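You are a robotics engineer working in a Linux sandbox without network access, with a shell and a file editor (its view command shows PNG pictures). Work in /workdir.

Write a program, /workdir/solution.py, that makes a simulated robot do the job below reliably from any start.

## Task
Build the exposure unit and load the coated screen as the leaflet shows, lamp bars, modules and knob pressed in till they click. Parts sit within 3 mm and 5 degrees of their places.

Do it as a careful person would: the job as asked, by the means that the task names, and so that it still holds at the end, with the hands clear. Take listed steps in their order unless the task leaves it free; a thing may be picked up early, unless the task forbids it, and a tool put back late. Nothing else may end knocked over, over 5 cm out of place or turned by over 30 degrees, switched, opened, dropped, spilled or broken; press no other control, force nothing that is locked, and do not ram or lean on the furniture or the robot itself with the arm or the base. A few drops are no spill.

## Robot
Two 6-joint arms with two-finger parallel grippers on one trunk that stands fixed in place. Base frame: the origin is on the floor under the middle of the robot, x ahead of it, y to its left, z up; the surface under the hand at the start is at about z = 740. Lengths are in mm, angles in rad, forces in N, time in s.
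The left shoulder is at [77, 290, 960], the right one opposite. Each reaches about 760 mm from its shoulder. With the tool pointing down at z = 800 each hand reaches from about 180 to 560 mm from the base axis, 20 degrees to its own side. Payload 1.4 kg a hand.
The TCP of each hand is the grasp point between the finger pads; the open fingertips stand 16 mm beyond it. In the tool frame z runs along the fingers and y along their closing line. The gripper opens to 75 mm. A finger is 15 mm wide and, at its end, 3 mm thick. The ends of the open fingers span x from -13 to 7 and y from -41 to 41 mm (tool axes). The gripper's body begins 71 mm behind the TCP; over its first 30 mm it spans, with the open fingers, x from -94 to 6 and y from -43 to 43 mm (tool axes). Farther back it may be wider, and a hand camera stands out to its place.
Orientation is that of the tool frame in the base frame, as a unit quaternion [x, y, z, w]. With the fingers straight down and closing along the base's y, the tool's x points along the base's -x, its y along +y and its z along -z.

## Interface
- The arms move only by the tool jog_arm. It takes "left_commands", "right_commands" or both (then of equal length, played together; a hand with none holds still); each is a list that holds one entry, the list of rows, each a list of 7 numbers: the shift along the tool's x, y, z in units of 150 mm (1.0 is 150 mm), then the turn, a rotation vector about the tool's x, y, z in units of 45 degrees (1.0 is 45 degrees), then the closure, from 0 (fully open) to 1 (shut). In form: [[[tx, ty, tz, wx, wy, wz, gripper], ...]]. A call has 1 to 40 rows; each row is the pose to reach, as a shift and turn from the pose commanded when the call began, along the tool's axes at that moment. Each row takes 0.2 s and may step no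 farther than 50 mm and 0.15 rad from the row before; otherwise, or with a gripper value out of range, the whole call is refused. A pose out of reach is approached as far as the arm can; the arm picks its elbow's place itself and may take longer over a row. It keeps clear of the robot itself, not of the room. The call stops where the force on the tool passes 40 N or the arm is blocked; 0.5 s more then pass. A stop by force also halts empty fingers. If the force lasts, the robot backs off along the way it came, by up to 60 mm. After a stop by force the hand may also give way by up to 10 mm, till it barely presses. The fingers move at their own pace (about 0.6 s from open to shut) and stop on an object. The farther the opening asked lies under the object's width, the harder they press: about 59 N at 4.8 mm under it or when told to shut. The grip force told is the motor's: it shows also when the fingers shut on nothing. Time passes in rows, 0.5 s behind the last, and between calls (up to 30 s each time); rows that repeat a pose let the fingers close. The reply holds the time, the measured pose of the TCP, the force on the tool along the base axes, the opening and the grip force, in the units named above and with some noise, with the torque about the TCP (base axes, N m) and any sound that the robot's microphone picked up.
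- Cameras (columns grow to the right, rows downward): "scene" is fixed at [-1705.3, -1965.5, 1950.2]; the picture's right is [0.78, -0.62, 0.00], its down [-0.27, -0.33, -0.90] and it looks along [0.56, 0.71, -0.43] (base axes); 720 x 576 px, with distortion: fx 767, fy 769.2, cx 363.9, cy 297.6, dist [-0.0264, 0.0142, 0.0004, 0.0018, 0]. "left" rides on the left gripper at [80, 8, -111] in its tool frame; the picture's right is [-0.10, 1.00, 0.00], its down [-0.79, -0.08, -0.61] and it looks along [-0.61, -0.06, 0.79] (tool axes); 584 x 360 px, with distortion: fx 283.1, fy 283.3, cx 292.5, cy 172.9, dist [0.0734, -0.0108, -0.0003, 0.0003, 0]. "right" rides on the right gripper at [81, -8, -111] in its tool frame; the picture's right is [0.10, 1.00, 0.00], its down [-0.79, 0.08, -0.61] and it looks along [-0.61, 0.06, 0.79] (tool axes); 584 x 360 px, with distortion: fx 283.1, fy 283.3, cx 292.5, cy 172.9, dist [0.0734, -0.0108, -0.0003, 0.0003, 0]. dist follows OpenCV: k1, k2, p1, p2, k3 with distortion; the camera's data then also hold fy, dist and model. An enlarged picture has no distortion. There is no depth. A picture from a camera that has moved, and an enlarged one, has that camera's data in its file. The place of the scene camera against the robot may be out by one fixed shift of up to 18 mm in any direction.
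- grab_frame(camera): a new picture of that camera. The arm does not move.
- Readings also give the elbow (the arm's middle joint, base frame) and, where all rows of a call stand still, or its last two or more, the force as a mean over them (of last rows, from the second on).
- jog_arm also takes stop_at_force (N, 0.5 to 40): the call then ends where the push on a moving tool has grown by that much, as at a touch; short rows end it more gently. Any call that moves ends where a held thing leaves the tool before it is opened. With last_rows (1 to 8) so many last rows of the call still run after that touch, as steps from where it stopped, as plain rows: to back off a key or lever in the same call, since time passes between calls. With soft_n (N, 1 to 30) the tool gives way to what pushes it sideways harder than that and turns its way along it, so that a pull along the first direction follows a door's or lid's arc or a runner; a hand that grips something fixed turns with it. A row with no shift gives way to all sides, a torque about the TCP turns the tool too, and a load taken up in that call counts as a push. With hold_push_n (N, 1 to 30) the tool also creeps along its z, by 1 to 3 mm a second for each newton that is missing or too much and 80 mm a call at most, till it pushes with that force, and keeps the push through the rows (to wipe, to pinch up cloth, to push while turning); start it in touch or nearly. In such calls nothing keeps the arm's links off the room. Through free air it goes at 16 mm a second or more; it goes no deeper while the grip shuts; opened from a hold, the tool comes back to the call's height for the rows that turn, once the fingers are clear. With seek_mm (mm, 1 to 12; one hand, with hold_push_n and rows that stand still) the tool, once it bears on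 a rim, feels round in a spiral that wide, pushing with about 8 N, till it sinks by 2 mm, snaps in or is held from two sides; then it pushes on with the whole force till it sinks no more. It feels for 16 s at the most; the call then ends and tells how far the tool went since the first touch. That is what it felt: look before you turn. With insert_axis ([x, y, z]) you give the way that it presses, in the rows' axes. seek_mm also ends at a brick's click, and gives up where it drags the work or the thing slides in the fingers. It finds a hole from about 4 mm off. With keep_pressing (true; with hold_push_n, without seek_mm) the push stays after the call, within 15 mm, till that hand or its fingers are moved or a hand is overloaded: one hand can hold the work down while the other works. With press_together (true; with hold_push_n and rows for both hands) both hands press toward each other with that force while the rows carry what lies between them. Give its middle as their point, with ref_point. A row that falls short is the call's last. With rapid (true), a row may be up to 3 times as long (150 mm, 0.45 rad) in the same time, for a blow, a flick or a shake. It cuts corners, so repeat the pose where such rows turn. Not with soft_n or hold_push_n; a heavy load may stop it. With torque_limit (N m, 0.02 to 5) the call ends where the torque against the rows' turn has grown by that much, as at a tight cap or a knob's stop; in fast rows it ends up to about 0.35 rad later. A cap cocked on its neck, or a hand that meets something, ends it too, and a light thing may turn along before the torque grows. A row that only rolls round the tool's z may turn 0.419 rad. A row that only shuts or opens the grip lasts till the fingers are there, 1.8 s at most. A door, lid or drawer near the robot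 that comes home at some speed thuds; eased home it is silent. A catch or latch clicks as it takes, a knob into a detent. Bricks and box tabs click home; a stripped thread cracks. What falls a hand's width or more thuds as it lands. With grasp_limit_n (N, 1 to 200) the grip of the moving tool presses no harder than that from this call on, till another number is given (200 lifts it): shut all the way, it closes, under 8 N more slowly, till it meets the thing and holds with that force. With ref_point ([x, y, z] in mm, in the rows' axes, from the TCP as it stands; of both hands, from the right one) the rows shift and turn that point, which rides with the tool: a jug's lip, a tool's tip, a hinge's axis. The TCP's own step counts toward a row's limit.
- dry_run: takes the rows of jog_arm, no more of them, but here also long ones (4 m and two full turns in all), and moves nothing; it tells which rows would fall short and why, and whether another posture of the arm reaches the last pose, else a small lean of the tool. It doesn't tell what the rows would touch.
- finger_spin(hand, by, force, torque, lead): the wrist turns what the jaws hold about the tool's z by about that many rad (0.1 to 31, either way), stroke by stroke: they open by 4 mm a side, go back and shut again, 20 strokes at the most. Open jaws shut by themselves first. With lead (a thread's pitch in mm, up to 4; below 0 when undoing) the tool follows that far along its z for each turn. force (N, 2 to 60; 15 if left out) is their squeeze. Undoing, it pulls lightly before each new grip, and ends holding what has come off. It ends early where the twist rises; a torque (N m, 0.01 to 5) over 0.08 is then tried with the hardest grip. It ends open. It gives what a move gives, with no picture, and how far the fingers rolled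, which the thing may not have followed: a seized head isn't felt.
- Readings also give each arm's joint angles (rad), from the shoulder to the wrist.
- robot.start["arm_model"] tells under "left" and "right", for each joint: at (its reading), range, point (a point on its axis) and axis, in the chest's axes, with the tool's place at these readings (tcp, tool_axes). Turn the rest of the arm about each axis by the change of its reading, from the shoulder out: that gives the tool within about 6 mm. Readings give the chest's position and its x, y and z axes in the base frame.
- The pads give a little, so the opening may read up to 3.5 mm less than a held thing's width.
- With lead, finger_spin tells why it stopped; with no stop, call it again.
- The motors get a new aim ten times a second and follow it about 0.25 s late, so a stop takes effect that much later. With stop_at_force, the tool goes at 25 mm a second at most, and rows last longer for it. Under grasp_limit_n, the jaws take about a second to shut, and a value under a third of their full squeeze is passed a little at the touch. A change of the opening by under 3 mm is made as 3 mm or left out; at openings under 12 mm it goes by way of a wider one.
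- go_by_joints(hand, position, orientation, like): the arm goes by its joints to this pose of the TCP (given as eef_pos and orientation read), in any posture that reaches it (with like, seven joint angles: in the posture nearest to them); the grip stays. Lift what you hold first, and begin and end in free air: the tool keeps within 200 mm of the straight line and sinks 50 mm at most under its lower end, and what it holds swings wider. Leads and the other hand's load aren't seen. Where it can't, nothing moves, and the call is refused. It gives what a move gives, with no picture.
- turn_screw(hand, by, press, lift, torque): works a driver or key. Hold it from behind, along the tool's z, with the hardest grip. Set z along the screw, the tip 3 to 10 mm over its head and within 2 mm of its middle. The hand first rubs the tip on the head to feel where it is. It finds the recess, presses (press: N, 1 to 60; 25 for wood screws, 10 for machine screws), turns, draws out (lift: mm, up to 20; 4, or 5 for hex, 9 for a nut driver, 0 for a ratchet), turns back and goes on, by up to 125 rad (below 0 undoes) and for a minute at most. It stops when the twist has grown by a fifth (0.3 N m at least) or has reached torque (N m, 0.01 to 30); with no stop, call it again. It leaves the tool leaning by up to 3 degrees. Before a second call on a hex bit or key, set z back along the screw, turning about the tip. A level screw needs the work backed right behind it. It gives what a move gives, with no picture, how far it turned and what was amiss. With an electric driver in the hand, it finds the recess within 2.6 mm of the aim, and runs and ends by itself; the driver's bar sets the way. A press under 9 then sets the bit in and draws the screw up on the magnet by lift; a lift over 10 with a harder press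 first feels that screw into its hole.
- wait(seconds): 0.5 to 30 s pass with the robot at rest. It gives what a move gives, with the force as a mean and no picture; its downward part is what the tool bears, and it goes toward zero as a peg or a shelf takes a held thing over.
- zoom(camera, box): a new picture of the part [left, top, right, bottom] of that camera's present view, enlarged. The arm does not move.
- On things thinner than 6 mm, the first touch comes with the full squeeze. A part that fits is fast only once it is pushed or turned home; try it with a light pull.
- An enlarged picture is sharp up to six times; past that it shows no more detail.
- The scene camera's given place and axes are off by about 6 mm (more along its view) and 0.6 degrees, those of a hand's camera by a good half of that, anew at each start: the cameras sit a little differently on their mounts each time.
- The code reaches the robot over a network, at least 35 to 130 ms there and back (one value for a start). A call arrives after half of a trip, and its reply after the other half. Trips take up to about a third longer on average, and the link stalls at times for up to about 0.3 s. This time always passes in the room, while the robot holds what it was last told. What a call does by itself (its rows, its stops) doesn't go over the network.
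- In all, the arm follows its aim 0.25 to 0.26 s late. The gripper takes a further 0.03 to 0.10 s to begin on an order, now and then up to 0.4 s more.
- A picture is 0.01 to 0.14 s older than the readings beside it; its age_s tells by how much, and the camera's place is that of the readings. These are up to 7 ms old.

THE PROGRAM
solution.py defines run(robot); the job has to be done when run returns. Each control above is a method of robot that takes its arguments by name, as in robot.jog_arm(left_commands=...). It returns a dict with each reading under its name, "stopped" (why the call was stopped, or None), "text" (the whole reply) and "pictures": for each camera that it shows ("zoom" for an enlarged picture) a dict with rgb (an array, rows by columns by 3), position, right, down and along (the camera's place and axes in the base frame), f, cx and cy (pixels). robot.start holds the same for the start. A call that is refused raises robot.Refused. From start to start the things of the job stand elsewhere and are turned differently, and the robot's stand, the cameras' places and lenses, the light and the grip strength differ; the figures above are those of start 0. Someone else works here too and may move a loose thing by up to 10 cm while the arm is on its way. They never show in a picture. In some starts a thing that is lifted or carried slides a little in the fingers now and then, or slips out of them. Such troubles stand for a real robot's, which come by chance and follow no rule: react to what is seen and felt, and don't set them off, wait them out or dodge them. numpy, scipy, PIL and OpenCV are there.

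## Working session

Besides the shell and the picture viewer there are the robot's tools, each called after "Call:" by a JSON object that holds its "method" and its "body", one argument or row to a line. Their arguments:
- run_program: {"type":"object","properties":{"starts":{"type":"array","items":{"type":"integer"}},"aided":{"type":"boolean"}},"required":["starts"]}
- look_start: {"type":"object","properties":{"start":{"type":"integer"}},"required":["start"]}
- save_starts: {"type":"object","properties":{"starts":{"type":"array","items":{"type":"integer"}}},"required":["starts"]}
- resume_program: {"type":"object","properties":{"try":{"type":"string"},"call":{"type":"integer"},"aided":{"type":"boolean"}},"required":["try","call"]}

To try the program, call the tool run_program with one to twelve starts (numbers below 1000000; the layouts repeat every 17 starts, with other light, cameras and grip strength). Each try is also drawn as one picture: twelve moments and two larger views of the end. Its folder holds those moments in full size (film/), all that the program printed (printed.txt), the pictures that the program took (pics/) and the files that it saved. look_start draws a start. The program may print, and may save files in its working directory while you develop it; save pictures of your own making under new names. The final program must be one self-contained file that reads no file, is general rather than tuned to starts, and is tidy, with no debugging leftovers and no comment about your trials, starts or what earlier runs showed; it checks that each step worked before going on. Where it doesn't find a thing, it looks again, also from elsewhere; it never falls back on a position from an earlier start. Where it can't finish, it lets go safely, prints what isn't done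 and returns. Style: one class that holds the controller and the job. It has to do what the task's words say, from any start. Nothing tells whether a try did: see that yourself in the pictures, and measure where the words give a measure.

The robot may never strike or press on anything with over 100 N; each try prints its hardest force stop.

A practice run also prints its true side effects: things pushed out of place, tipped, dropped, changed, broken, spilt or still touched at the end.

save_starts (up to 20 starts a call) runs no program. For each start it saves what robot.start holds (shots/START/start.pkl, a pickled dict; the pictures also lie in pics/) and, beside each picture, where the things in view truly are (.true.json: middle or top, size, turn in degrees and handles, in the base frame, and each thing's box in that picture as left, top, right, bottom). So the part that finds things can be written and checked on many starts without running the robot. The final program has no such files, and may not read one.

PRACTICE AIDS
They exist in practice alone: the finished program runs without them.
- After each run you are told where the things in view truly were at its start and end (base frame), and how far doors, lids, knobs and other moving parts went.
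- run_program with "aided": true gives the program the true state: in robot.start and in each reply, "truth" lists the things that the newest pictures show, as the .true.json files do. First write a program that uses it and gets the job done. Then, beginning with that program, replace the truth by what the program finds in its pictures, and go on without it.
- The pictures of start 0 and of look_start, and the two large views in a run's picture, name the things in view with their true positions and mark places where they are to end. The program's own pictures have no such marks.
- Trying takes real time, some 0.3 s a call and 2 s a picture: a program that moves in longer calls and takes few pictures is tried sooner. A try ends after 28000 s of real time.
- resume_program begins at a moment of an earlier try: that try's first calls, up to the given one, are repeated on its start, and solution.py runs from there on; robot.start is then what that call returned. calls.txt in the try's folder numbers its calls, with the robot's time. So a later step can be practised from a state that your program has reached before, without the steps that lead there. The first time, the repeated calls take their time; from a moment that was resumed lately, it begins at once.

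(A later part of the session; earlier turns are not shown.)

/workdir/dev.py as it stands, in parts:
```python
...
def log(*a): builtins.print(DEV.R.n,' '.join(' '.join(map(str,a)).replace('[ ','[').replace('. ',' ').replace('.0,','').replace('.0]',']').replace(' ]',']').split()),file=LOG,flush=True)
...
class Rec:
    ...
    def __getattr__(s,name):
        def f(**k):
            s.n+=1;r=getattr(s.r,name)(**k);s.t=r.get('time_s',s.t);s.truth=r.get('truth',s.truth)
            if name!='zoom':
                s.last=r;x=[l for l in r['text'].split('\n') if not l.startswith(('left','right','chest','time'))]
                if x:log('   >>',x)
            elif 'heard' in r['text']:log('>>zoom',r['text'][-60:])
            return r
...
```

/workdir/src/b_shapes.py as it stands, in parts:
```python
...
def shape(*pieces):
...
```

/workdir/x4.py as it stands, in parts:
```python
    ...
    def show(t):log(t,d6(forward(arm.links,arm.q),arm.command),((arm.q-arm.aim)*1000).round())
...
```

```bash
cd /workdir; mkdir -p old/v024 && cp src/*.py old/v024/; python3 sm.py '024_*' | cut -c1-330
```

```text
== 024_start0 1008 end; cpu 206 plans 26 snaps 8
  449 knob 1.6 r@264 -202 766 t7 -> r@290 -74 787 t22 | s0 p0 F0 454 SB the right arm was stopped (out of reach)
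  492 switch 1.6 r@524 -345 776 t0 -> r@289 -33 793 t0 | s0 p0 F0 495 SB the switch is no longer where it was
  734 screen 2.2 l@364 336 775 t7 -> l@381 127 837 t7 | s8 p1 F0 768 stack screen [0 -0.4 0.1] true [0 -0.7] 0.94
  793 pad 2.8 r@367 -206 808 t22 -> r@432 93 869 t22 | s37 p4 F0 890 stops so far: 1', 'stopped in row 7 (right hand): the arm was blocke; 890 SB the right arm was stopped (stopped in row 7 ; 891 stops so far: 1']; 892 stops so far: 1']; 893 stops so far: 1']; 894 stops so far: 1']; 895 SB the right arm does not reach; 896 stops
  921 pad 4.1 r@391 -183 807 t14 -> r@435 90 869 t14 | s8 p1 F0 922 stops so far: 1']; 923 stops so far: 1']; 925 stops so far: 1']; 926 stops so far: 1']; 927 stops so far: 1']; 929 stops so far: 1']; 930 stops so far: 1']; 931 stops so far: 1']; 932 stops so far: 1']; 934 stops so far: 1']; 936 stops so far: 1']; 938 stops so 
  957 weight 2.4 r@419 -309 770 t22 -> r@437 89 854 t22 | s12 p1 F0 958 stops so far: 1']; 959 stops so far: 1']; 960 stops so far: 1']; 961 stops so far: 1']; 963 stops so far: 1']; 964 stops so far: 1']; 965 stops so far: 1']; 967 stops so far: 1']; 968 stops so far: 1']; 969 stops so far: 1']; 970 stops so far: 1']; 971 stops
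== 024_start1 1984 end; cpu 337 plans 25 snaps 8
  369 bar 3.2 r@483 -193 771 t14 -> r@371 84 774 t14 | s6 p1 F18* 400 SB there is no way to take the bar; 411 SB there is no way to take the bar
  763 screen 2.2 l@418 370 776 t7 -> l@446 116 837 t7 | s6 p1 F0 793 stack screen [0 0.7 0.5] true [-0 0.3] 0.97
  818 pad 0.8 l@331 -28 798 t14 -> l@500 80 869 t14 | s16 p2 F0 868 stops so far: 1', 'stopped in row 9 (left hand): the arm was blocked; 868 SB the left arm was stopped (stopped in row 9 (; 869 stops so far: 1']; 870 stops so far: 1']; 871 stops so far: 1']; 872 stops so far: 1']; 874 stops so far: 2', 'stopped in row 13 (left 
  900 pad 1.9 l@336 -45 798 t15 -> l@495 78 869 t14 | s39 p4 F0 901 stops so far: 2']; 902 stops so far: 2']; 903 stops so far: 2']; 905 stops so far: 2']; 906 stops so far: 2']; 907 stops so far: 2']; 909 stops so far: 2']; 910 stops so far: 2']; 911 stops so far: 2']; 912 stops so far: 2']; 913 stops so far: 2']; 915 stops so 
  1036 pad 3.3 l@329 -30 798 t7 -> l@500 81 869 t7 | s27 p1 F0 1037 stops so far: 3']; 1038 stops so far: 3']; 1039 stops so far: 3']; 1040 stops so far: 3']; 1042 stops so far: 3']; 1043 stops so far: 3']; 1044 stops so far: 3']; 1046 stops so far: 3']; 1047 stops so far: 3']; 1048 stops so far: 3']; 1049 stops so far: 3']; 105
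  1164 pad 3.0 l@497 73 879 t23 ask8 -> l@499 78 869 t14 | s17 p1 F0 1165 stops so far: 3']; 1166 stops so far: 3']; 1168 stops so far: 3']; 1169 stops so far: 3']; 1170 stops so far: 3']; 1172 stops so far: 3']; 1173 stops so far: 3']; 1174 stops so far: 3']; 1175 stops so far: 3']; 1177 stops so far: 3']; 1179 stops so far: 3'
  1241 weight 6.9 r@620 -378 767 t22 ask3 -> r@502 74 853 t37 | s16 p1 F4 1242 stops so far: 3']; 1243 stops so far: 3']; 1244 stops so far: 3']; 1245 stops so far: 3']; 1246 stops so far: 3']; 1248 stops so far: 3']; 1249 stops so far: 3']; 1250 stops so far: 3']; 1252 stops so far: 3']; 1253 stops so far: 3']; 1254 stops so fa
== 024_start2 972 end; cpu 191 plans 27 snaps 8
  409 fan 1.3 r@462 -298 775 t0 -> r@398 3 793 t0 | s0 p0 F0 414 SB the fan is no longer where it was
  747 screen 2.2 l@465 472 775 t7 -> l@400 173 837 t7 | s7 p1 F0 781 stack screen [-0.5 0.4 0] true [-1 0.] 0.97
  805 pad 6.2 l@380 -185 805 t44 -> l@451 136 867 t45 | s14 p1 F0 849 stops so far: 1, the hardest at 42 N', 'stopped in row 6 (left hand); 849 SB the left arm was stopped (stopped in row 6 (; 850 stops so far: 1, the hardest at 42 N']; 851 stops so far: 1, the hardest at 42 N']; 852 stops so far: 1, the hardest at 42 N']; 853 s
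  881 pad 7.7 r@354 -225 807 t37 -> r@456 132 867 t37 | s6 p1 F0 882 stops so far: 1, the hardest at 42 N']; 883 stops so far: 1, the hardest at 42 N']; 885 stops so far: 1, the hardest at 42 N']; 886 stops so far: 1, the hardest at 42 N']; 887 stops so far: 1, the hardest at 42 N']; 889 stops so far: 1, the hardest at 42 N']; 8
  911 weight 16.7 r@672 -327 766 t36 ask3 -> r@372 -194 767 t52 STAGE | s0 p0 F0 912 stops so far: 1, the hardest at 42 N']; 913 stops so far: 1, the hardest at 42 N']; 914 stops so far: 1, the hardest at 42 N']; 916 stops so far: 1, the hardest at 42 N']; 918 stops so far: 1, the hardest at 42 N']; 919 stops so far: 1, the hard
  936 weight 3.6 l@390 -183 770 t30 -> l@454 145 853 t30 | s9 p1 F0 937 stops so far: 1, the hardest at 42 N']; 938 stops so far: 1, the hardest at 42 N']; 939 stops so far: 1, the hardest at 42 N']; 941 stops so far: 1, the hardest at 42 N']; 942 stops so far: 1, the hardest at 42 N']; 943 stops so far: 1, the hardest at 42 N']
== 024_start5 837 end; cpu 304 plans 18 snaps 3
  479 bar 15.2 l@401 -78 769 t22 -> l@412 -42 779 t56 ask56 m6 STAGE | s0 p0 F0 503 SB there is no way to take the bar
  705 bar 15.0 r@390 -121 769 t7 -> r@381 -94 771 t56 ask57 m6 STAGE | s0 p0 F0 727 SB there is no way to take the bar; 738 SB there is no way to take the bar; 748 SB there is no way to take the bar; 758 SB there is no way to take the bar; 768 SB there is no way to take the bar
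  778 bar 16.0 l@401 -107 769 t15 -> l@382 -69 775 t56 ask57 m6 STAGE | s0 p0 F0 802 SB there is no way to take the bar
== 024_start6 739 end; cpu 178 plans 18 snaps 8
  653 pane 1.7 l@522 288 770 t7 -> l@438 42 827 t7 | s5 p1 F0 683 SB there is no way to take the screen; 691 SB there is no way to take the screen; 702 SB there is no way to take the screen; 710 SB there is no way to take the screen; 720 SB there is no way to take the screen; 728 SB there is no way to take the screen; 738 SB the
== 024_start7 1118 end; cpu 190 plans 28 snaps 8
  432 fan 1.1 l@366 -86 776 t7 -> l@417 93 793 t7 | s0 p0 F0 436 SB the fan is no longer where it was
  457 fan 5.9 r@443 -94 775 t22 -> r@419 90 792 t22 | s13 p3 F29* 
  734 post 0.8 l@318 555 781 t7 -> l@474 147 794 t7 | s15 p3 F4 
  863 screen 2.3 l@358 539 776 t7 -> l@435 196 837 t7 | s10 p1 F0 893 stack screen [-0.8 1.8 -0.1] true [-1 0.4] 0.96; 917 stack screen [-0.5 -0.8 -0.3] true [-1.1 -1.6] 0.96
  940 pad 0.8 l@407 -56 807 t7 -> l@486 230 869 t7 | s14 p1 F0 986 stack screen [0.8 1] true [-0 -0.6] pad [1.4 1.3 0.7] true [-0 0.4] 0.87; 1010 stack screen [0.6 -0.3] true [-1.1 -1.6] pad [-1 0.1 0.5] true [-2.1 -1.5] 0.92
  1033 weight 0.8 l@374 -101 770 t7 -> l@487 232 855 t7 | s0 p0 F0 1045 stopped in row 1 (left hand): the held thing left the tool; the comm; 1045 SB the left arm was stopped (stopped in row 1 (
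  1058 weight 1.1 l@374 -97 771 t7 -> l@490 228 855 t7 | s16 p1 F0 1117 stack screen [1 0.2] true [-1.1 -1.6] pad [1.2 0.6] true [-1.1 -1.6] weight [-0.1 0.9 -0.2] true [-2 -0.5] 0.95
== 024_start8 1087 end; cpu 232 plans 28 snaps 8
  473 knob 11.1 r@292 -346 759 t22 ask2 -> r@450 -355 768 t43 STAGE | s0 p0 F0 474 SB the right arm was stopped (out of reach)
  485 knob 12.0 r@290 -346 760 t23 ask6 -> r@450 -331 770 t43 STAGE | s0 p0 F0 487 SB the right arm was stopped (out of reach)
  498 knob 10.9 r@292 -347 760 t22 -> r@362 -306 768 t43 STAGE | s0 p0 F0 500 SB the right arm was stopped (out of reach)
  533 knob 1.0 r@414 -302 770 t7 -> r@341 -71 787 t7 | s13 p3 F32 613 SB the right arm does not reach
  853 screen 2.6 l@441 384 777 t0 -> l@417 133 837 t0 | s0 p0 F0 866 SB the case is no longer where it was
  885 screen 2.8 l@441 383 778 t0 -> l@416 131 837 t0 | s1 p0 F0 900 SB the case is no longer where it was
  919 screen 4.9 l@441 384 777 t0 -> l@416 131 837 t0 | s0 p0 F0 932 SB the case is no longer where it was
  951 screen 5.1 l@442 381 777 t7 -> l@416 132 837 t7 | s5 p1 F0 978 stack screen [0.1 -0.5 0.5] true [-1 0.] 0.97
  1002 pad 4.4 r@404 -233 806 t29 -> r@473 95 868 t30 | s8 p1 F0 1035 stack screen [0.3 -0.4] true [-1 0.] pad [-0.4 0.5 0.6] true [-2 1.] 0.87
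  1035 weight 3.7 r@390 -374 770 t29 -> r@467 101 853 t30 | s12 p1 F0 1086 stack screen [-0.4 -0.7] true [-1 0.] pad [0.5 -0.2] true [-1 1.] weight [-0.2 -0 0.7] true [-1 1.] 0.97
== 024_start9 859 end; cpu 255 plans 18 snaps 8
  402 bar 0.8 l@406 -67 768 t7 -> l@391 257 772 t7 | s0 p0 F0 407 SB the bar is no longer where it was
  780 post 3.6 l@626 425 789 t30 -> l@473 165 793 t30 | s5 p1 F0 810 SB there is no way to take the post; 818 SB there is no way to take the post; 826 SB there is no way to take the post; 834 SB there is no way to take the post; 842 SB there is no way to take the post; 850 SB there is no way to take the post; 858 SB there is no 
== 024_start10 1179 end; cpu 302 plans 21 snaps 8
  353 bar 1.1 r@407 -203 769 t0 -> r@355 45 772 t0 | s0 p0 F0 356 SB the bar is no longer where it was
  440 fan 8.2 r@578 -380 777 t21 ask2 -> r@492 41 792 t22 | s20 p4 F29* 
  699 post 12.9 r@278 186 771 t39 ask4 -> r@444 -54 792 t52 | s0 p0 F0 704 SB the post is no longer where it was; 714 SB there is no way to take the post
  1004 screen 2.3 l@409 422 775 t0 -> l@379 77 837 t0 | s7 p1 F0 1034 stack screen [-0 0.8 0.4] true [1 -0.3] 0.97
  1034 pad 5.1 r@578 -204 806 t29 -> r@411 24 868 t30 | s15 p1 F0 1100 stack screen [-0.2 0.8] true [1 0.7] pad [-0.7 -0.6 0.7] true [-0 -0.3] 0.89
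  1100 weight 0.9 r@558 -314 772 t14 -> r@413 26 854 t14 | s25 p3 F4 1178 stack screen [-0.3 1.3] true [1 0.7] pad [0.7 0.3] true [2 0.7] weight [-0.3 0.3 1] true [1 0.7] 0.93
== 024_start12 870 end; cpu 237 plans 21 snaps 8
  0 survey | s0 p0 F0 71 the left forearm leant on something, up to 13 N']; 73 the left forearm leant on something, up to 13 N', 'stops so far: 1',; 73 SB the left arm was stopped (stopped in row 3 (; 74 stops so far: 1']; 75 stops so far: 1']; 77 stops so far: 1']; 78 stops so far: 1']; 80 stops so far: 1']; 82 stops so far: 1'
  220 bar 1.0 r@352 -238 770 t0 -> r@307 49 772 t0 | s4 p1 F18* 221 stops so far: 1']; 222 stops so far: 1']; 223 stops so far: 1']; 224 stops so far: 1']; 225 stops so far: 1']; 227 stops so far: 1']; 228 stops so far: 1']; 229 stops so far: 1']; 231 stops so far: 1']; 232 stops so far: 1']; 233 stops so far: 1']; 234 stops so 
  250 bar 1.0 r@440 -237 770 t0 -> r@340 46 772 t0 | s5 p1 F13* 251 stops so far: 1']; 252 stops so far: 1']; 254 stops so far: 1']; 255 stops so far: 1']; 256 stops so far: 1']; 258 stops so far: 1']; 259 stops so far: 1']; 260 stops so far: 1']; 261 stops so far: 1']; 263 stops so far: 1']; 265 stops so far: 1']; 267 stops so 
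  278 bar 1.8 r@313 -285 769 t0 -> r@376 39 772 t0 | s3 p1 F13* 279 stops so far: 1']; 280 stops so far: 1']; 282 stops so far: 1']; 283 stops so far: 1']; 284 stops so far: 1']; 286 stops so far: 1']; 287 stops so far: 1']; 288 stops so far: 1']; 289 stops so far: 1']; 291 stops so far: 1']; 293 stops so far: 1']; 294 stops so 
  302 bar 1.8 r@396 -240 769 t7 -> r@411 32 772 t7 | s3 p1 F22* 303 stops so far: 1']; 304 stops so far: 1']; 306 stops so far: 1']; 307 stops so far: 1']; 308 stops so far: 1']; 310 stops so far: 1']; 311 stops so far: 1']; 312 stops so far: 1']; 313 stops so far: 1']; 315 stops so far: 1']; 317 stops so far: 1']; 318 stops so 
  328 fan 1.1 r@390 -351 776 t7 -> r@348 -98 793 t7 | s3 p1 F18* 329 stops so far: 1']; 330 stops so far: 1']; 332 stops so far: 1']; 333 stops so far: 1']; 334 stops so far: 1']; 336 stops so far: 1']; 337 stops so far: 1']; 338 stops so far: 1']; 339 stops so far: 1']; 341 stops so far: 1']; 343 stops so far: 1']; 344 stops so
  353 driver 1.0 r@416 -436 773 t19 ask9 -> r@405 -109 793 t7 | s3 p1 F22* 354 stops so far: 1']; 355 stops so far: 1']; 356 stops so far: 1']; 358 stops so far: 1']; 359 stops so far: 1']; 360 stops so far: 1']; 362 stops so far: 1']; 363 stops so far: 1']; 364 stops so far: 1']; 365 stops so far: 1']; 366 stops so far: 1']; 36
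  381 knob 27.5 l@701 108 803 t43 ask37 m18 -> l@505 338 769 t0 STAGE | s0 p0 F0 382 stops so far: 1']; 383 stops so far: 1']; 384 stops so far: 1']; 386 stops so far: 1']; 387 stops so far: 1']; 388 stops so far: 1']; 388 SB the fingers did not get the knob; 389 stops so far: 1']; 390 stops so far: 1']; 391 stops so far: 1']; 3
  418 knob 19.5 l@704 110 804 t58 ask8 -> l@505 116 759 t22 STAGE | s0 p0 F0 419 stops so far: 1']; 420 stops so far: 1']; 421 stops so far: 1']; 423 stops so far: 1']; 425 stops so far: 1']; 426 stops so far: 1']; 427 stops so far: 1']; 427 SB the fingers did not get the knob; 428 stops so far: 1']; 429 stops so far: 1']; 430 s
  496 knob 13.4 r@262 -315 760 t5 ask5 -> r@504 -336 769 t14 STAGE | s0 p0 F0 497 stops so far: 1']; 498 stops so far: 1']; 500 stops so far: 1']; 501 stops so far: 1']; 502 stops so far: 1']; 504 stops so far: 1']; 505 stops so far: 1']; 506 stops so far: 1']; 508 stops so far: 1']; 509 stops so far: 1']; 510 stops so far: 1'];
  518 knob 7.3 r@509 -336 768 t45 ask2 -> r@272 -114 785 t45 | s14 p3 F26* 519 stops so far: 1']; 520 stops so far: 1']; 522 stops so far: 1']; 524 stops so far: 1']; 525 stops so far: 1']; 526 stops so far: 1']; 528 stops so far: 1']; 529 stops so far: 1']; 530 stops so far: 1']; 531 stops so far: 1']; 532 stops so far: 1']; 53
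  585 switch 1.4 r@287 -387 776 t7 -> r@279 -71 793 t7 | s4 p1 F18* 586 stops so far: 1']; 587 stops so far: 1']; 589 stops so far: 1']; 590 stops so far: 1']; 591 stops so far: 1']; 593 stops so far: 1']; 594 stops so far: 1']; 595 stops so far: 1']; 596 stops so far: 1']; 598 stops so far: 1']; 600 stops so far: 1']; 602 stops
  612 post 0.8 l@325 212 790 t7 -> l@306 137 794 t7 | s3 p1 F0 613 stops so far: 1']; 614 stops so far: 1']; 615 stops so far: 1']; 617 stops so far: 1']; 618 stops so far: 1']; 619 stops so far: 1']; 621 stops so far: 1']; 622 stops so far: 1']; 623 stops so far: 1']; 624 stops so far: 1']; 626 stops so far: 1']; 628 stops so f
  637 post 0.8 l@264 349 781 t7 -> l@277 -30 794 t7 | s3 p1 F0 638 stops so far: 1']; 639 stops so far: 1']; 641 stops so far: 1']; 642 stops so far: 1']; 643 stops so far: 1']; 645 stops so far: 1']; 646 stops so far: 1']; 647 stops so far: 1']; 648 stops so far: 1']; 650 stops so far: 1']; 652 stops so far: 1']; 654 stops so f
  662 post 0.8 l@420 197 790 t7 -> l@415 -56 794 t7 | s5 p1 F4 663 stops so far: 1']; 664 stops so far: 1']; 665 stops so far: 1']; 667 stops so far: 1']; 668 stops so far: 1']; 669 stops so far: 1']; 671 stops so far: 1']; 672 stops so far: 1']; 673 stops so far: 1']; 674 stops so far: 1']; 675 stops so far: 1']; 676 stops so f
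  695 post 0.8 l@262 282 781 t7 -> l@445 116 794 t7 | s6 p1 F0 696 stops so far: 1']; 697 stops so far: 1']; 698 stops so far: 1']; 700 stops so far: 1']; 701 stops so far: 1']; 702 stops so far: 1']; 704 stops so far: 1']; 705 stops so far: 1']; 706 stops so far: 1']; 707 stops so far: 1']; 709 stops so far: 1']; 711 stops so f
  726 pane 1.6 l@484 390 768 t0 -> l@431 30 825 t0 | s3 p1 F0 727 stops so far: 1']; 728 stops so far: 1']; 730 stops so far: 1']; 731 stops so far: 1']; 732 stops so far: 1']; 734 stops so far: 1']; 735 stops so far: 1']; 736 stops so far: 1']; 737 stops so far: 1']; 738 stops so far: 1']; 740 stops so far: 1']; 742 stops so fa
  751 screen 2.2 l@297 368 775 t7 -> l@312 85 837 t7 | s7 p1 F0 752 stops so far: 1']; 753 stops so far: 1']; 755 stops so far: 1']; 756 stops so far: 1']; 757 stops so far: 1']; 759 stops so far: 1']; 760 stops so far: 1']; 761 stops so far: 1']; 762 stops so far: 1']; 764 stops so far: 1']; 766 stops so far: 1']; 768 stops so 
  784 pad 2.3 r@568 -233 808 t22 -> r@363 40 869 t22 | s9 p1 F0 785 stops so far: 1']; 786 stops so far: 1']; 787 stops so far: 1']; 788 stops so far: 1']; 790 stops so far: 1']; 791 stops so far: 1']; 792 stops so far: 1']; 794 stops so far: 1']; 795 stops so far: 1']; 796 stops so far: 1']; 797 stops so far: 1']; 798 stops so 
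  825 weight 0.9 r@570 -407 772 t15 -> r@356 44 854 t14 | s10 p1 F0 826 stops so far: 1']; 827 stops so far: 1']; 828 stops so far: 1']; 830 stops so far: 1']; 831 stops so far: 1']; 832 stops so far: 1']; 834 stops so far: 1']; 835 stops so far: 1']; 836 stops so far: 1']; 837 stops so far: 1']; 838 stops so far: 1']; 839 stops
== 024_start13 1207 end; cpu 242 plans 30 snaps 8
  0 survey | s0 p0 F0 71 the left forearm leant on something, up to 38 N', 'stops so far: 1',; 71 SB the left arm was stopped (stopped in row 12 ; 72 stops so far: 1']; 73 stops so far: 1']; 75 stops so far: 1']; 77 stops so far: 1']; 79 stops so far: 1']; 81 stops so far: 1']; 82 stops so far: 1']; 83 stops so far: 1']; 85 stop
  168 bar 1.0 r@526 -242 770 t0 -> r@407 -28 772 t0 | s6 p1 F18* 169 stops so far: 1']; 170 stops so far: 1']; 171 stops so far: 1']; 173 stops so far: 1']; 174 stops so far: 1']; 175 stops so far: 1']; 177 stops so far: 1']; 178 stops so far: 1']; 179 stops so far: 1']; 180 stops so far: 1']; 182 stops so far: 1']; 184 stops so
  200 bar 1.0 r@391 -202 769 t0 -> r@393 7 772 t0 | s3 p1 F18* 201 stops so far: 1']; 202 stops so far: 1']; 204 stops so far: 1']; 205 stops so far: 1']; 206 stops so far: 1']; 208 stops so far: 1']; 209 stops so far: 1']; 210 stops so far: 1']; 211 stops so far: 1']; 213 stops so far: 1']; 215 stops so far: 1']; 216 stops so f
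  225 bar 1.8 r@435 -208 769 t7 -> r@380 41 772 t7 | s7 p1 F13* 226 stops so far: 1']; 227 stops so far: 1']; 229 stops so far: 1']; 230 stops so far: 1']; 231 stops so far: 1']; 233 stops so far: 1']; 234 stops so far: 1']; 235 stops so far: 1']; 236 stops so far: 1']; 238 stops so far: 1']; 240 stops so far: 1']; 242 stops so 
  257 bar 1.8 r@410 -328 769 t7 -> r@366 74 772 t7 | s5 p1 F18* 258 stops so far: 1']; 259 stops so far: 1']; 261 stops so far: 1']; 262 stops so far: 1']; 263 stops so far: 1']; 265 stops so far: 1']; 266 stops so far: 1']; 267 stops so far: 1']; 268 stops so far: 1']; 270 stops so far: 1']; 272 stops so far: 1']; 274 stops so 
  286 fan 7.2 r@401 -379 775 t8 ask1 -> r@296 144 763 t7 STAGE | s0 p0 F0 287 stops so far: 1']; 288 stops so far: 1']; 290 stops so far: 1']; 291 stops so far: 1']; 292 stops so far: 1']; 294 stops so far: 1']; 295 stops so far: 1']; 296 stops so far: 1']; 298 stops so far: 1']; 299 stops so far: 1']; 300 stops so far: 1']; 301
  309 fan 3.0 l@294 146 766 t14 -> l@511 83 793 t14 | s8 p2 F26* 310 stops so far: 1']; 311 stops so far: 1']; 312 stops so far: 1']; 314 stops so far: 1']; 315 stops so far: 1']; 316 stops so far: 1']; 318 stops so far: 1']; 319 stops so far: 1']; 320 stops so far: 1']; 321 stops so far: 1']; 322 stops so far: 1']; 324 stops so
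  360 driver 5.9 r@305 -322 775 t15 -> r@297 155 766 t14 STAGE | s0 p0 F0 361 stops so far: 1']; 362 stops so far: 1']; 363 stops so far: 1']; 365 stops so far: 1']; 366 stops so far: 1']; 367 stops so far: 1']; 369 stops so far: 1']; 370 stops so far: 1']; 371 stops so far: 1']; 373 stops so far: 1']; 374 stops so far: 1']; 375
  384 driver 1.6 l@292 157 766 t7 -> l@494 136 793 t7 | s5 p1 F22* 385 stops so far: 1']; 386 stops so far: 1']; 387 stops so far: 1']; 389 stops so far: 1']; 390 stops so far: 1']; 391 stops so far: 1']; 393 stops so far: 1']; 394 stops so far: 1']; 395 stops so far: 1']; 396 stops so far: 1']; 398 stops so far: 1']; 400 stops 
  415 knob 4.5 l@299 -169 770 t22 -> l@558 20 787 t22 | s6 p1 F18* 416 stops so far: 1']; 417 stops so far: 1']; 418 stops so far: 1']; 420 stops so far: 1']; 421 stops so far: 1']; 422 stops so far: 1']; 424 stops so far: 1']; 425 stops so far: 1']; 426 stops so far: 1']; 427 stops so far: 1']; 428 stops so far: 1']; 430 stops 
  448 switch 14.7 r@333 -419 759 t44 -> r@516 5 790 t45 | s0 p0 F0 449 stops so far: 1']; 450 stops so far: 1']; 451 stops so far: 1']; 452 stops so far: 1']; 454 stops so far: 1']; 455 stops so far: 1']; 456 stops so far: 1']; 456 SB the fingers did not get the switch; 457 stops so far: 1']; 458 stops so far: 1']; 459 stops so 
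  469 switch 15.4 r@335 -413 760 t37 -> r@361 -348 769 t40 STAGE | s0 p0 F0 470 stops so far: 1']; 471 stops so far: 1']; 473 stops so far: 1']; 474 stops so far: 1']; 475 stops so far: 1']; 477 stops so far: 1']; 478 stops so far: 1']; 479 stops so far: 1']; 480 stops so far: 1']; 482 stops so far: 1']; 483 stops so far: 1']; 4
  492 switch 6.4 r@367 -351 775 t22 -> r@519 6 792 t22 | s5 p1 F22* 493 stops so far: 1']; 494 stops so far: 1']; 495 stops so far: 1']; 497 stops so far: 1']; 498 stops so far: 1']; 499 stops so far: 1']; 501 stops so far: 1']; 502 stops so far: 1']; 503 stops so far: 1']; 504 stops so far: 1']; 506 stops so far: 1']; 508 stops
  523 post 0.7 l@493 205 790 t7 -> l@331 -73 794 t7 | s5 p1 F0 524 stops so far: 1']; 525 stops so far: 1']; 526 stops so far: 1']; 527 stops so far: 1']; 529 stops so far: 1']; 530 stops so far: 1']; 531 stops so far: 1']; 533 stops so far: 1']; 534 stops so far: 1']; 535 stops so far: 1']; 536 stops so far: 1']; 537 stops so f
  555 post 0.7 l@393 319 790 t7 -> l@282 61 794 t7 | s3 p1 F0 556 stops so far: 1']; 557 stops so far: 1']; 558 stops so far: 1']; 559 stops so far: 1']; 561 stops so far: 1']; 562 stops so far: 1']; 563 stops so far: 1']; 565 stops so far: 1']; 566 stops so far: 1']; 567 stops so far: 1']; 568 stops so far: 1']; 569 stops so fa
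  582 post 1.6 l@592 210 790 t22 -> l@444 123 793 t22 | s4 p1 F0 583 stops so far: 1']; 584 stops so far: 1']; 585 stops so far: 1']; 587 stops so far: 1']; 588 stops so far: 1']; 589 stops so far: 1']; 591 stops so far: 1']; 592 stops so far: 1']; 593 stops so far: 1']; 594 stops so far: 1']; 595 stops so far: 1']; 597 stops so
  610 post 12.5 r@346 166 757 t37 ask2 -> r@494 -22 792 t52 | s5 p1 F0 611 stops so far: 1']; 612 stops so far: 1']; 613 stops so far: 1']; 614 stops so far: 1']; 616 stops so far: 1']; 617 stops so far: 1']; 618 stops so far: 1']; 620 stops so far: 1']; 621 stops so far: 1']; 622 stops so far: 1']; 623 stops so far: 1']; 624 st
  641 pane 2.8 l@518 351 768 t0 -> l@307 -6 825 t0 | s4 p1 F0 642 stops so far: 1']; 643 stops so far: 1']; 644 stops so far: 1']; 646 stops so far: 1']; 647 stops so far: 1']; 648 stops so far: 1']; 650 stops so far: 1']; 651 stops so far: 1']; 652 stops so far: 1']; 653 stops so far: 1']; 655 stops so far: 1']; 657 stops so fa
  668 screen 2.2 l@320 516 776 t7 -> l@337 64 837 t7 | s12 p1 F0 669 stops so far: 1']; 670 stops so far: 1']; 672 stops so far: 1']; 673 stops so far: 1']; 674 stops so far: 1']; 676 stops so far: 1']; 677 stops so far: 1']; 678 stops so far: 1']; 679 stops so far: 1']; 681 stops so far: 1']; 683 stops so far: 1']; 685 stops so
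  731 pad 3.3 r@626 -267 806 t25 ask5 -> r@383 27 868 t30 | s15 p2 F0 732 stops so far: 1']; 733 stops so far: 1']; 734 stops so far: 1']; 735 stops so far: 1']; 737 stops so far: 1']; 738 stops so far: 1']; 739 stops so far: 1']; 741 stops so far: 1']; 742 stops so far: 1']; 743 stops so far: 1']; 744 stops so far: 1']; 746 sto
  800 pad 9.5 r@645 -263 805 t33 ask1 -> r@506 -297 804 t37 STAGE | s0 p0 F0 801 stops so far: 2, the hardest at 40 N']; 802 stops so far: 2, the hardest at 40 N']; 804 stops so far: 2, the hardest at 40 N']; 805 stops so far: 2, the hardest at 40 N']; 806 stops so far: 2, the hardest at 40 N']; 808 stops so far: 2, the hardest 
  836 pad 1.6 r@540 -287 807 t0 -> r@388 22 869 t0 | s31 p3 F0 837 stops so far: 2, the hardest at 40 N']; 838 stops so far: 2, the hardest at 40 N']; 840 stops so far: 2, the hardest at 40 N']; 841 stops so far: 2, the hardest at 40 N']; 842 stops so far: 2, the hardest at 40 N']; 844 stops so far: 2, the hardest at 40 N']; 845
  949 pad 2.6 r@540 -285 808 t15 -> r@406 43 869 t14 | s23 p2 F4 950 stops so far: 3, the hardest at 54 N']; 951 stops so far: 3, the hardest at 54 N']; 952 stops so far: 3, the hardest at 54 N']; 954 stops so far: 3, the hardest at 54 N']; 955 stops so far: 3, the hardest at 54 N']; 956 stops so far: 3, the hardest at 54 N']; 9
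  1057 pad 1.5 r@397 31 878 t14 ask7 -> r@395 36 869 t14 | s11 p1 F0 1058 stops so far: 3, the hardest at 54 N']; 1059 stops so far: 3, the hardest at 54 N']; 1060 stops so far: 3, the hardest at 54 N']; 1061 stops so far: 3, the hardest at 54 N']; 1063 stops so far: 3, the hardest at 54 N']; 1064 stops so far: 3, the hardest at
  1102 weight 4.8 r@607 -381 770 t30 ask14 -> r@397 34 853 t37 | s0 p0 F0 1103 stops so far: 3, the hardest at 54 N']; 1104 stops so far: 3, the hardest at 54 N']; 1105 stops so far: 3, the hardest at 54 N']; 1106 stops so far: 3, the hardest at 54 N']; 1107 SB the right arm does not reach; 1108 stops so far: 3, the hardest at 5
  1118 weight 5.8 r@608 -381 769 t30 ask14 -> r@398 29 853 t37 | s0 p0 F0 1119 stops so far: 3, the hardest at 54 N']; 1120 stops so far: 3, the hardest at 54 N']; 1121 SB the right arm does not reach; 1122 stops so far: 3, the hardest at 54 N']; 1123 stops so far: 3, the hardest at 54 N']; 1124 stops so far: 3, the hardest at 5
  1132 weight 6.5 r@607 -379 769 t38 ask15 -> r@396 32 852 t45 | s0 p0 F0 1133 stops so far: 3, the hardest at 54 N']; 1134 stops so far: 3, the hardest at 54 N']; 1135 SB the right arm does not reach; 1136 stops so far: 3, the hardest at 54 N']; 1137 stops so far: 3, the hardest at 54 N']; 1138 stops so far: 3, the hardest at 5
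  1146 weight 9.4 r@603 -388 769 t29 ask6 -> r@473 -294 767 t45 STAGE | s0 p0 F0 1147 stops so far: 3, the hardest at 54 N']; 1148 stops so far: 3, the hardest at 54 N']; 1150 stops so far: 3, the hardest at 54 N']; 1151 stops so far: 3, the hardest at 54 N']; 1152 stops so far: 3, the hardest at 54 N']; 1154 stops so far: 3, th
  1168 weight 0.8 r@476 -285 771 t7 -> r@392 38 855 t7 | s9 p1 F0 1169 stops so far: 3, the hardest at 54 N']; 1170 stops so far: 3, the hardest at 54 N']; 1171 stops so far: 3, the hardest at 54 N']; 1173 stops so far: 3, the hardest at 54 N']; 1174 stops so far: 3, the hardest at 54 N']; 1175 stops so far: 3, the hardest at 54
== 024_start14 888 end; cpu 198 plans 24 snaps 8
  0 survey | s0 p0 F0 66 the left forearm leant on something, up to 9 N']; 68 the left forearm leant on something, up to 9 N']; 72 the left forearm leant on something, up to 10 N']
  746 screen 2.5 l@363 355 776 t7 -> l@419 85 837 t7 | s5 p1 F0 772 stack screen [0 0.4 0.2] true [0 1.] 0.95
  796 pad 5.7 r@510 -289 805 t37 -> r@476 48 867 t37 | s10 p1 F0 839 stack screen [-1.6 0] true [-2 0.] pad [0.1 -0.6 1] true [0 -1.] 0.92
  839 weight 4.9 r@622 -361 769 t30 -> r@469 56 853 t30 | s11 p1 F0 887 stack screen [-1.4 2.3] true [-2 0.] pad [1 0.2] true [1 0.] weight [0.2 0.7 0.9] true [0 0.] 0.96
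```

```bash
cd /workdir
sed -i -E "s/'stops so far: [^']*'(, )?//; /^[0-9]+ >> \[\]$/d" runs/024_*/log.txt; sed -i "s/('left','right','chest','time')/('left','right','chest','time','stops so far')/" dev.py
cat > lg.sh <<'E'
#!/bin/bash
# lg.sh RUN first last [width]
awk -v a=$2 -v b=$3 '$1>=a&&$1<=b' /workdir/runs/$1/log.txt | grep -v " state\| insert$\|PRINT\|lined" | sed 's/true //' | cut -c1-${4:-105}
E
chmod +x lg.sh; ./lg.sh 024_start2 805 850; echo; ./lg.sh 024_start0 793 835; grep -h "leant" runs/024_start{12,13}/log.txt | cut -c1-260
```

```text
805 inspect pad 0.94 [376.7 -190.7 781.9] y104.6 T0.1 [389 -187 780] y-75 T0
805 plan pad 6.2 l@[380 -185 805] tilt44 ask0 m16 -> l@[451 136 867] tilt45 ask0 m8
809 refit pad 0.99 n86 [-2.6 -0.5 0.5 -0.2 0.2 -0.1]
809 correct [-2.2 0.2 0.7 -0.1 0.1 -0.2]
813 grasp 1.00 n68 [-0.3 0.1 -0.4 0.2 0.4 0.2]
813 picked pad w 13.6 sag [0.5 0.7 -0.9 0.2 -0 0.2]
819 grasp 0.96 n66 [4.1 0.6 -6.6 -1.9 -0.3 -1.1]
819 see 0.96/1.00 [1.3 -2.8 40.4 -2.4 -1.7 -0.8] [466 141 876] y90 T1
821 grasp 0.90 n68 [-0.4 -1.2 0.8 4.3 0.6 2.3]
821 see 0.90/0.99 [-4.1 3.6 18.4 4.2 3.4 1.5] [465 144 854] y91 T3
823 see 0.90/1.00 [1.8 -0.3 22.9 0 -0.4 -0.2] [469 141 860] y89 T3
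825 see 0.88/1.00 [1 -0 22.5 0.2 -0.5 0.1] [468 142 859] y90 T3
827 grasp 0.93 n68 [4.2 0.4 -6.6 -4.2 2.2 -3.4]
827 see 0.93/1.00 [2.9 -4.7 31.5 -2.4 -6 -0.6] [468 141 860] y90 T3
829 grasp 0.84 n68 [3.3 -0.2 -3.5 0.1 -0 -0.1]
829 see 0.84/1.00 [4.8 -5 37.4 -0.2 -1.8 -0.1] [471 141 861] y90 T2
831 grasp 0.90 n67 [-2.9 0.9 2.7 -2.1 -0.8 -1.2]
831 refit unit 0.92 n125 [-0.3 -1 -3.2 0.1 0.1 -0.5]
831 see 0.90/1.00 [5.7 -5.1 29.6 -2.2 -4 -0.1] [473 142 859] y90 T0
834 grasp 0.87 n68 [5.7 0.6 -9.5 0.5 0.4 0.3]
834 see 0.87/1.00 [11.1 -2.8 40.4 0.7 -4 1.2] [479 145 861] y85 T2
835 bear 1 [12 -2.6 44.5 1 -4.8 1.4] [479 145 861] y85 T2 F 0.0
838 grasp 0.95 n67 [1 -0.8 -3.2 3.9 -2.5 1.8]
838 see 0.95/1.00 [9.6 -3.1 44.5 2 -0.8 1.2] [479 145 860] y83 T2
840 see 0.90/1.00 [7.7 -1.9 42.3 1 -2.8 0.1] [478 147 859] y81 T1
842 grasp 0.89 n67 [-1.1 -0.1 -0.5 0.7 -1.5 -0.6]
842 see 0.89/1.00 [7.3 -2.5 41.5 0.8 -2.3 0.9] [478 147 859] y81 T1
844 grasp 0.88 n69 [-0.4 -0.2 -1.7 1.8 -5.2 0.6]
844 refit unit 0.66 n78 [-2.3 -3.7 -1.4 -0 0.7 0.7]
844 refit screen 0.94 n33 [3.7 3 -1.4 -0.1 -0.1 0]
844 see 0.88/0.94 [4.7 -2.8 40.5 -0.2 1.5 -0.2] [479 147 859] y81 T0
846 grasp 0.90 n68 [-3.5 -0.5 -3 0 -4.6 -0.1]
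846 refit unit 0.62 n140 [-3.9 2.9 0.5 -1 0.7 -2.5]
846 see 0.90/1.00 [4 -8.4 36 -0.2 0.3 1.9] [479 148 859] y81 T0
848 grasp 0.88 n69 [-0.2 -1.4 -0.5 2.2 -0.5 0.7]
848 refit unit 0.40 n110 [-2.2 1.6 -1.3 0.3 0.3 -0.7]
848 see 0.88/0.99 [2.9 -7.9 33.1 0.5 0.9 1] [480 147 859] y81 T0
849 >> ['stopped in row 6 (left hand): the force on the tool passed its limit at 42 N (the readings are f
849 SETBACK in correct the left arm was stopped (stopped in row 6 (left hand): the force on the tool pass
850 bear 0 [6.6 -6 47 0.8 -3.4 0.3] [482 151 864] y87 T9 F 5.9

793 inspect pad 0.92 [364.9 -209.5 782.3] y165.0 T0.1 [364 -212 780] y165 T0
793 plan pad 2.8 r@[367 -206 808] tilt22 ask0 m16 -> r@[432 93 869] tilt22 ask0 m8
796 refit pad 0.98 n88 [-0.7 -0.5 0.3 0.1 0.1 0.2]
796 correct [-1.2 0.7 -0.7 0.1 0.5 0.1]
800 grasp 0.98 n72 [1.1 -0.1 0.4 0.1 0.1 0.3]
800 picked pad w 13.8 sag [-1.4 -1 -1.7 -0.3 0.3 0.1]
805 grasp 0.81 n77 [7.6 -0.5 -4.3 -0.2 2.2 -0.5]
805 see 0.81/1.00 [9.1 0.6 40.7 -0.6 -2.2 -0] [436 89 874] y-91 T1
807 grasp 0.90 n75 [0.2 0.4 -3.1 -3.3 -0.8 -0.6]
807 see 0.90/1.00 [-2.5 -4.2 25.9 -3.5 1.5 -0.4] [429 87 858] y-91 T1
809 grasp 0.89 n73 [1.7 0.4 -7.3 2.6 -2 1.3]
809 see 0.89/1.00 [-4.3 -1.7 36.7 2.3 0.6 0.4] [428 87 862] y-90 T3
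811 grasp 0.86 n74 [-5.3 -0.1 12.2 0.1 0 -0.2]
811 refit unit 0.93 n225 [-3 0.8 -0.3 0.3 -0 0.3]
811 see 0.86/1.00 [1 0.1 5.8 0.7 0.4 -0.6] [434 90 844] y-91 T1
813 grasp 0.94 n73 [-2.9 0.2 1.7 0.1 -1.6 -0.1]
813 see 0.94/1.00 [-1.7 1.8 11.2 1.1 1.5 0.1] [434 92 852] y-91 T2
815 see 0.76/1.00 [-2.7 2.2 19.9 0.2 0.5 0.3] [433 92 861] y-91 T2
817 grasp 0.75 n76 [ 9.5 0 -10.2 0.3 6.8 -0.1]
817 refit unit 0.89 n274 [-1.8 -3.4 0.3 0.2 -0.3 -0.1]
817 see 0.75/1.00 [8.4 -0.1 36.1 -1.3 -6.8 0.2] [435 92 863] y-91 T3
820 grasp 0.87 n73 [-3.1 0.4 -6.5 -2.5 -0.8 -0.8]
820 refit unit 0.92 n240 [-1.4 -3.3 -1.6 0.2 -0.1 -0.3]
820 see 0.87/1.00 [-1.5 0.6 34.1 -2.2 -0.2 -0.1] [432 93 859] y-91 T3
821 bear 1 [-1.9 1 36.3 -2.2 -0.4 0] [432 93 859] y-91 T3 F -0.8
824 grasp 0.88 n72 [-2 0.5 0.6 -0.8 0.4 -0.2]
824 see 0.88/1.00 [-1.4 -1.1 35.8 -1.1 -1.5 -0.1] [434 91 862] y-91 T4
826 see 0.88/0.99 [-0.9 -0.9 35.2 -0.8 -0.7 0.3] [435 91 861] y-91 T4
828 grasp 0.92 n72 [-1.7 0 -2.8 -2.2 -0 -0.1]
828 see 0.92/1.00 [-0.7 -1.2 34.8 -2.1 -0.7 -0.1] [437 91 859] y-90 T7
830 grasp 0.92 n70 [-2.6 -1.7 0.2 2.3 -3 1.3]
830 see 0.92/1.00 [0.4 7.1 28.9 4.1 0.9 -0.6] [443 96 854] y-93 T9
832 grasp 0.87 n69 [0.7 -0.6 -0.7 0.5 -2.4 0.2]
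832 refit unit 0.81 n222 [-3.2 0.1 -2.5 -0.5 0.6 -0.2]
832 see 0.87/1.00 [-0.6 8.1 29.6 3.4 1.5 -0.5] [442 98 854] y-93 T7
834 grasp 0.87 n68 [-0.3 0.1 -0.6 1.9 -1.5 1.7]
834 see 0.87/1.00 [-1.1 9 29.8 4.3 0.5 -0.4] [442 98 854] y-92 T5
71 >> ['the left forearm leant on something, up to 13 N']
73 >> ['the left forearm leant on something, up to 13 N', 'stopped in row 3 (left hand): the arm was blocked; the commanded pose is now the measured one']
71 >> ['the left forearm leant on something, up to 38 N', 'stopped in row 12 (left hand): the arm was blocked; the commanded pose is now the measured one']
```

```bash
cd /workdir && cat > sh2.sh <<'E'
#!/bin/bash
# sh2.sh scale RUN pics RUN pics ...: one row each
s=$1;shift;i=0;rm -f /tmp/row*.png
while [ -n "$1" ]; do python3 /workdir/show.py $1 $2 9 $s; cp /workdir/m.png /tmp/row$i.png; i=$((i+1)); shift 2; done
python3 -c "
import cv2,numpy as np,glob
r=[cv2.imread(f) for f in sorted(glob.glob('/tmp/row*.png'))];w=max(i.shape[1] for i in r)
cv2.imwrite('/workdir/m.png',np.vstack([np.pad(i,((0,0),(0,w-i.shape[1]),(0,0))) for i in r]))"
E
chmod +x sh2.sh; ./sh2.sh .8 024_start2 813,819,827 024_start0 800,805,817
```

```text
(no output)
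```

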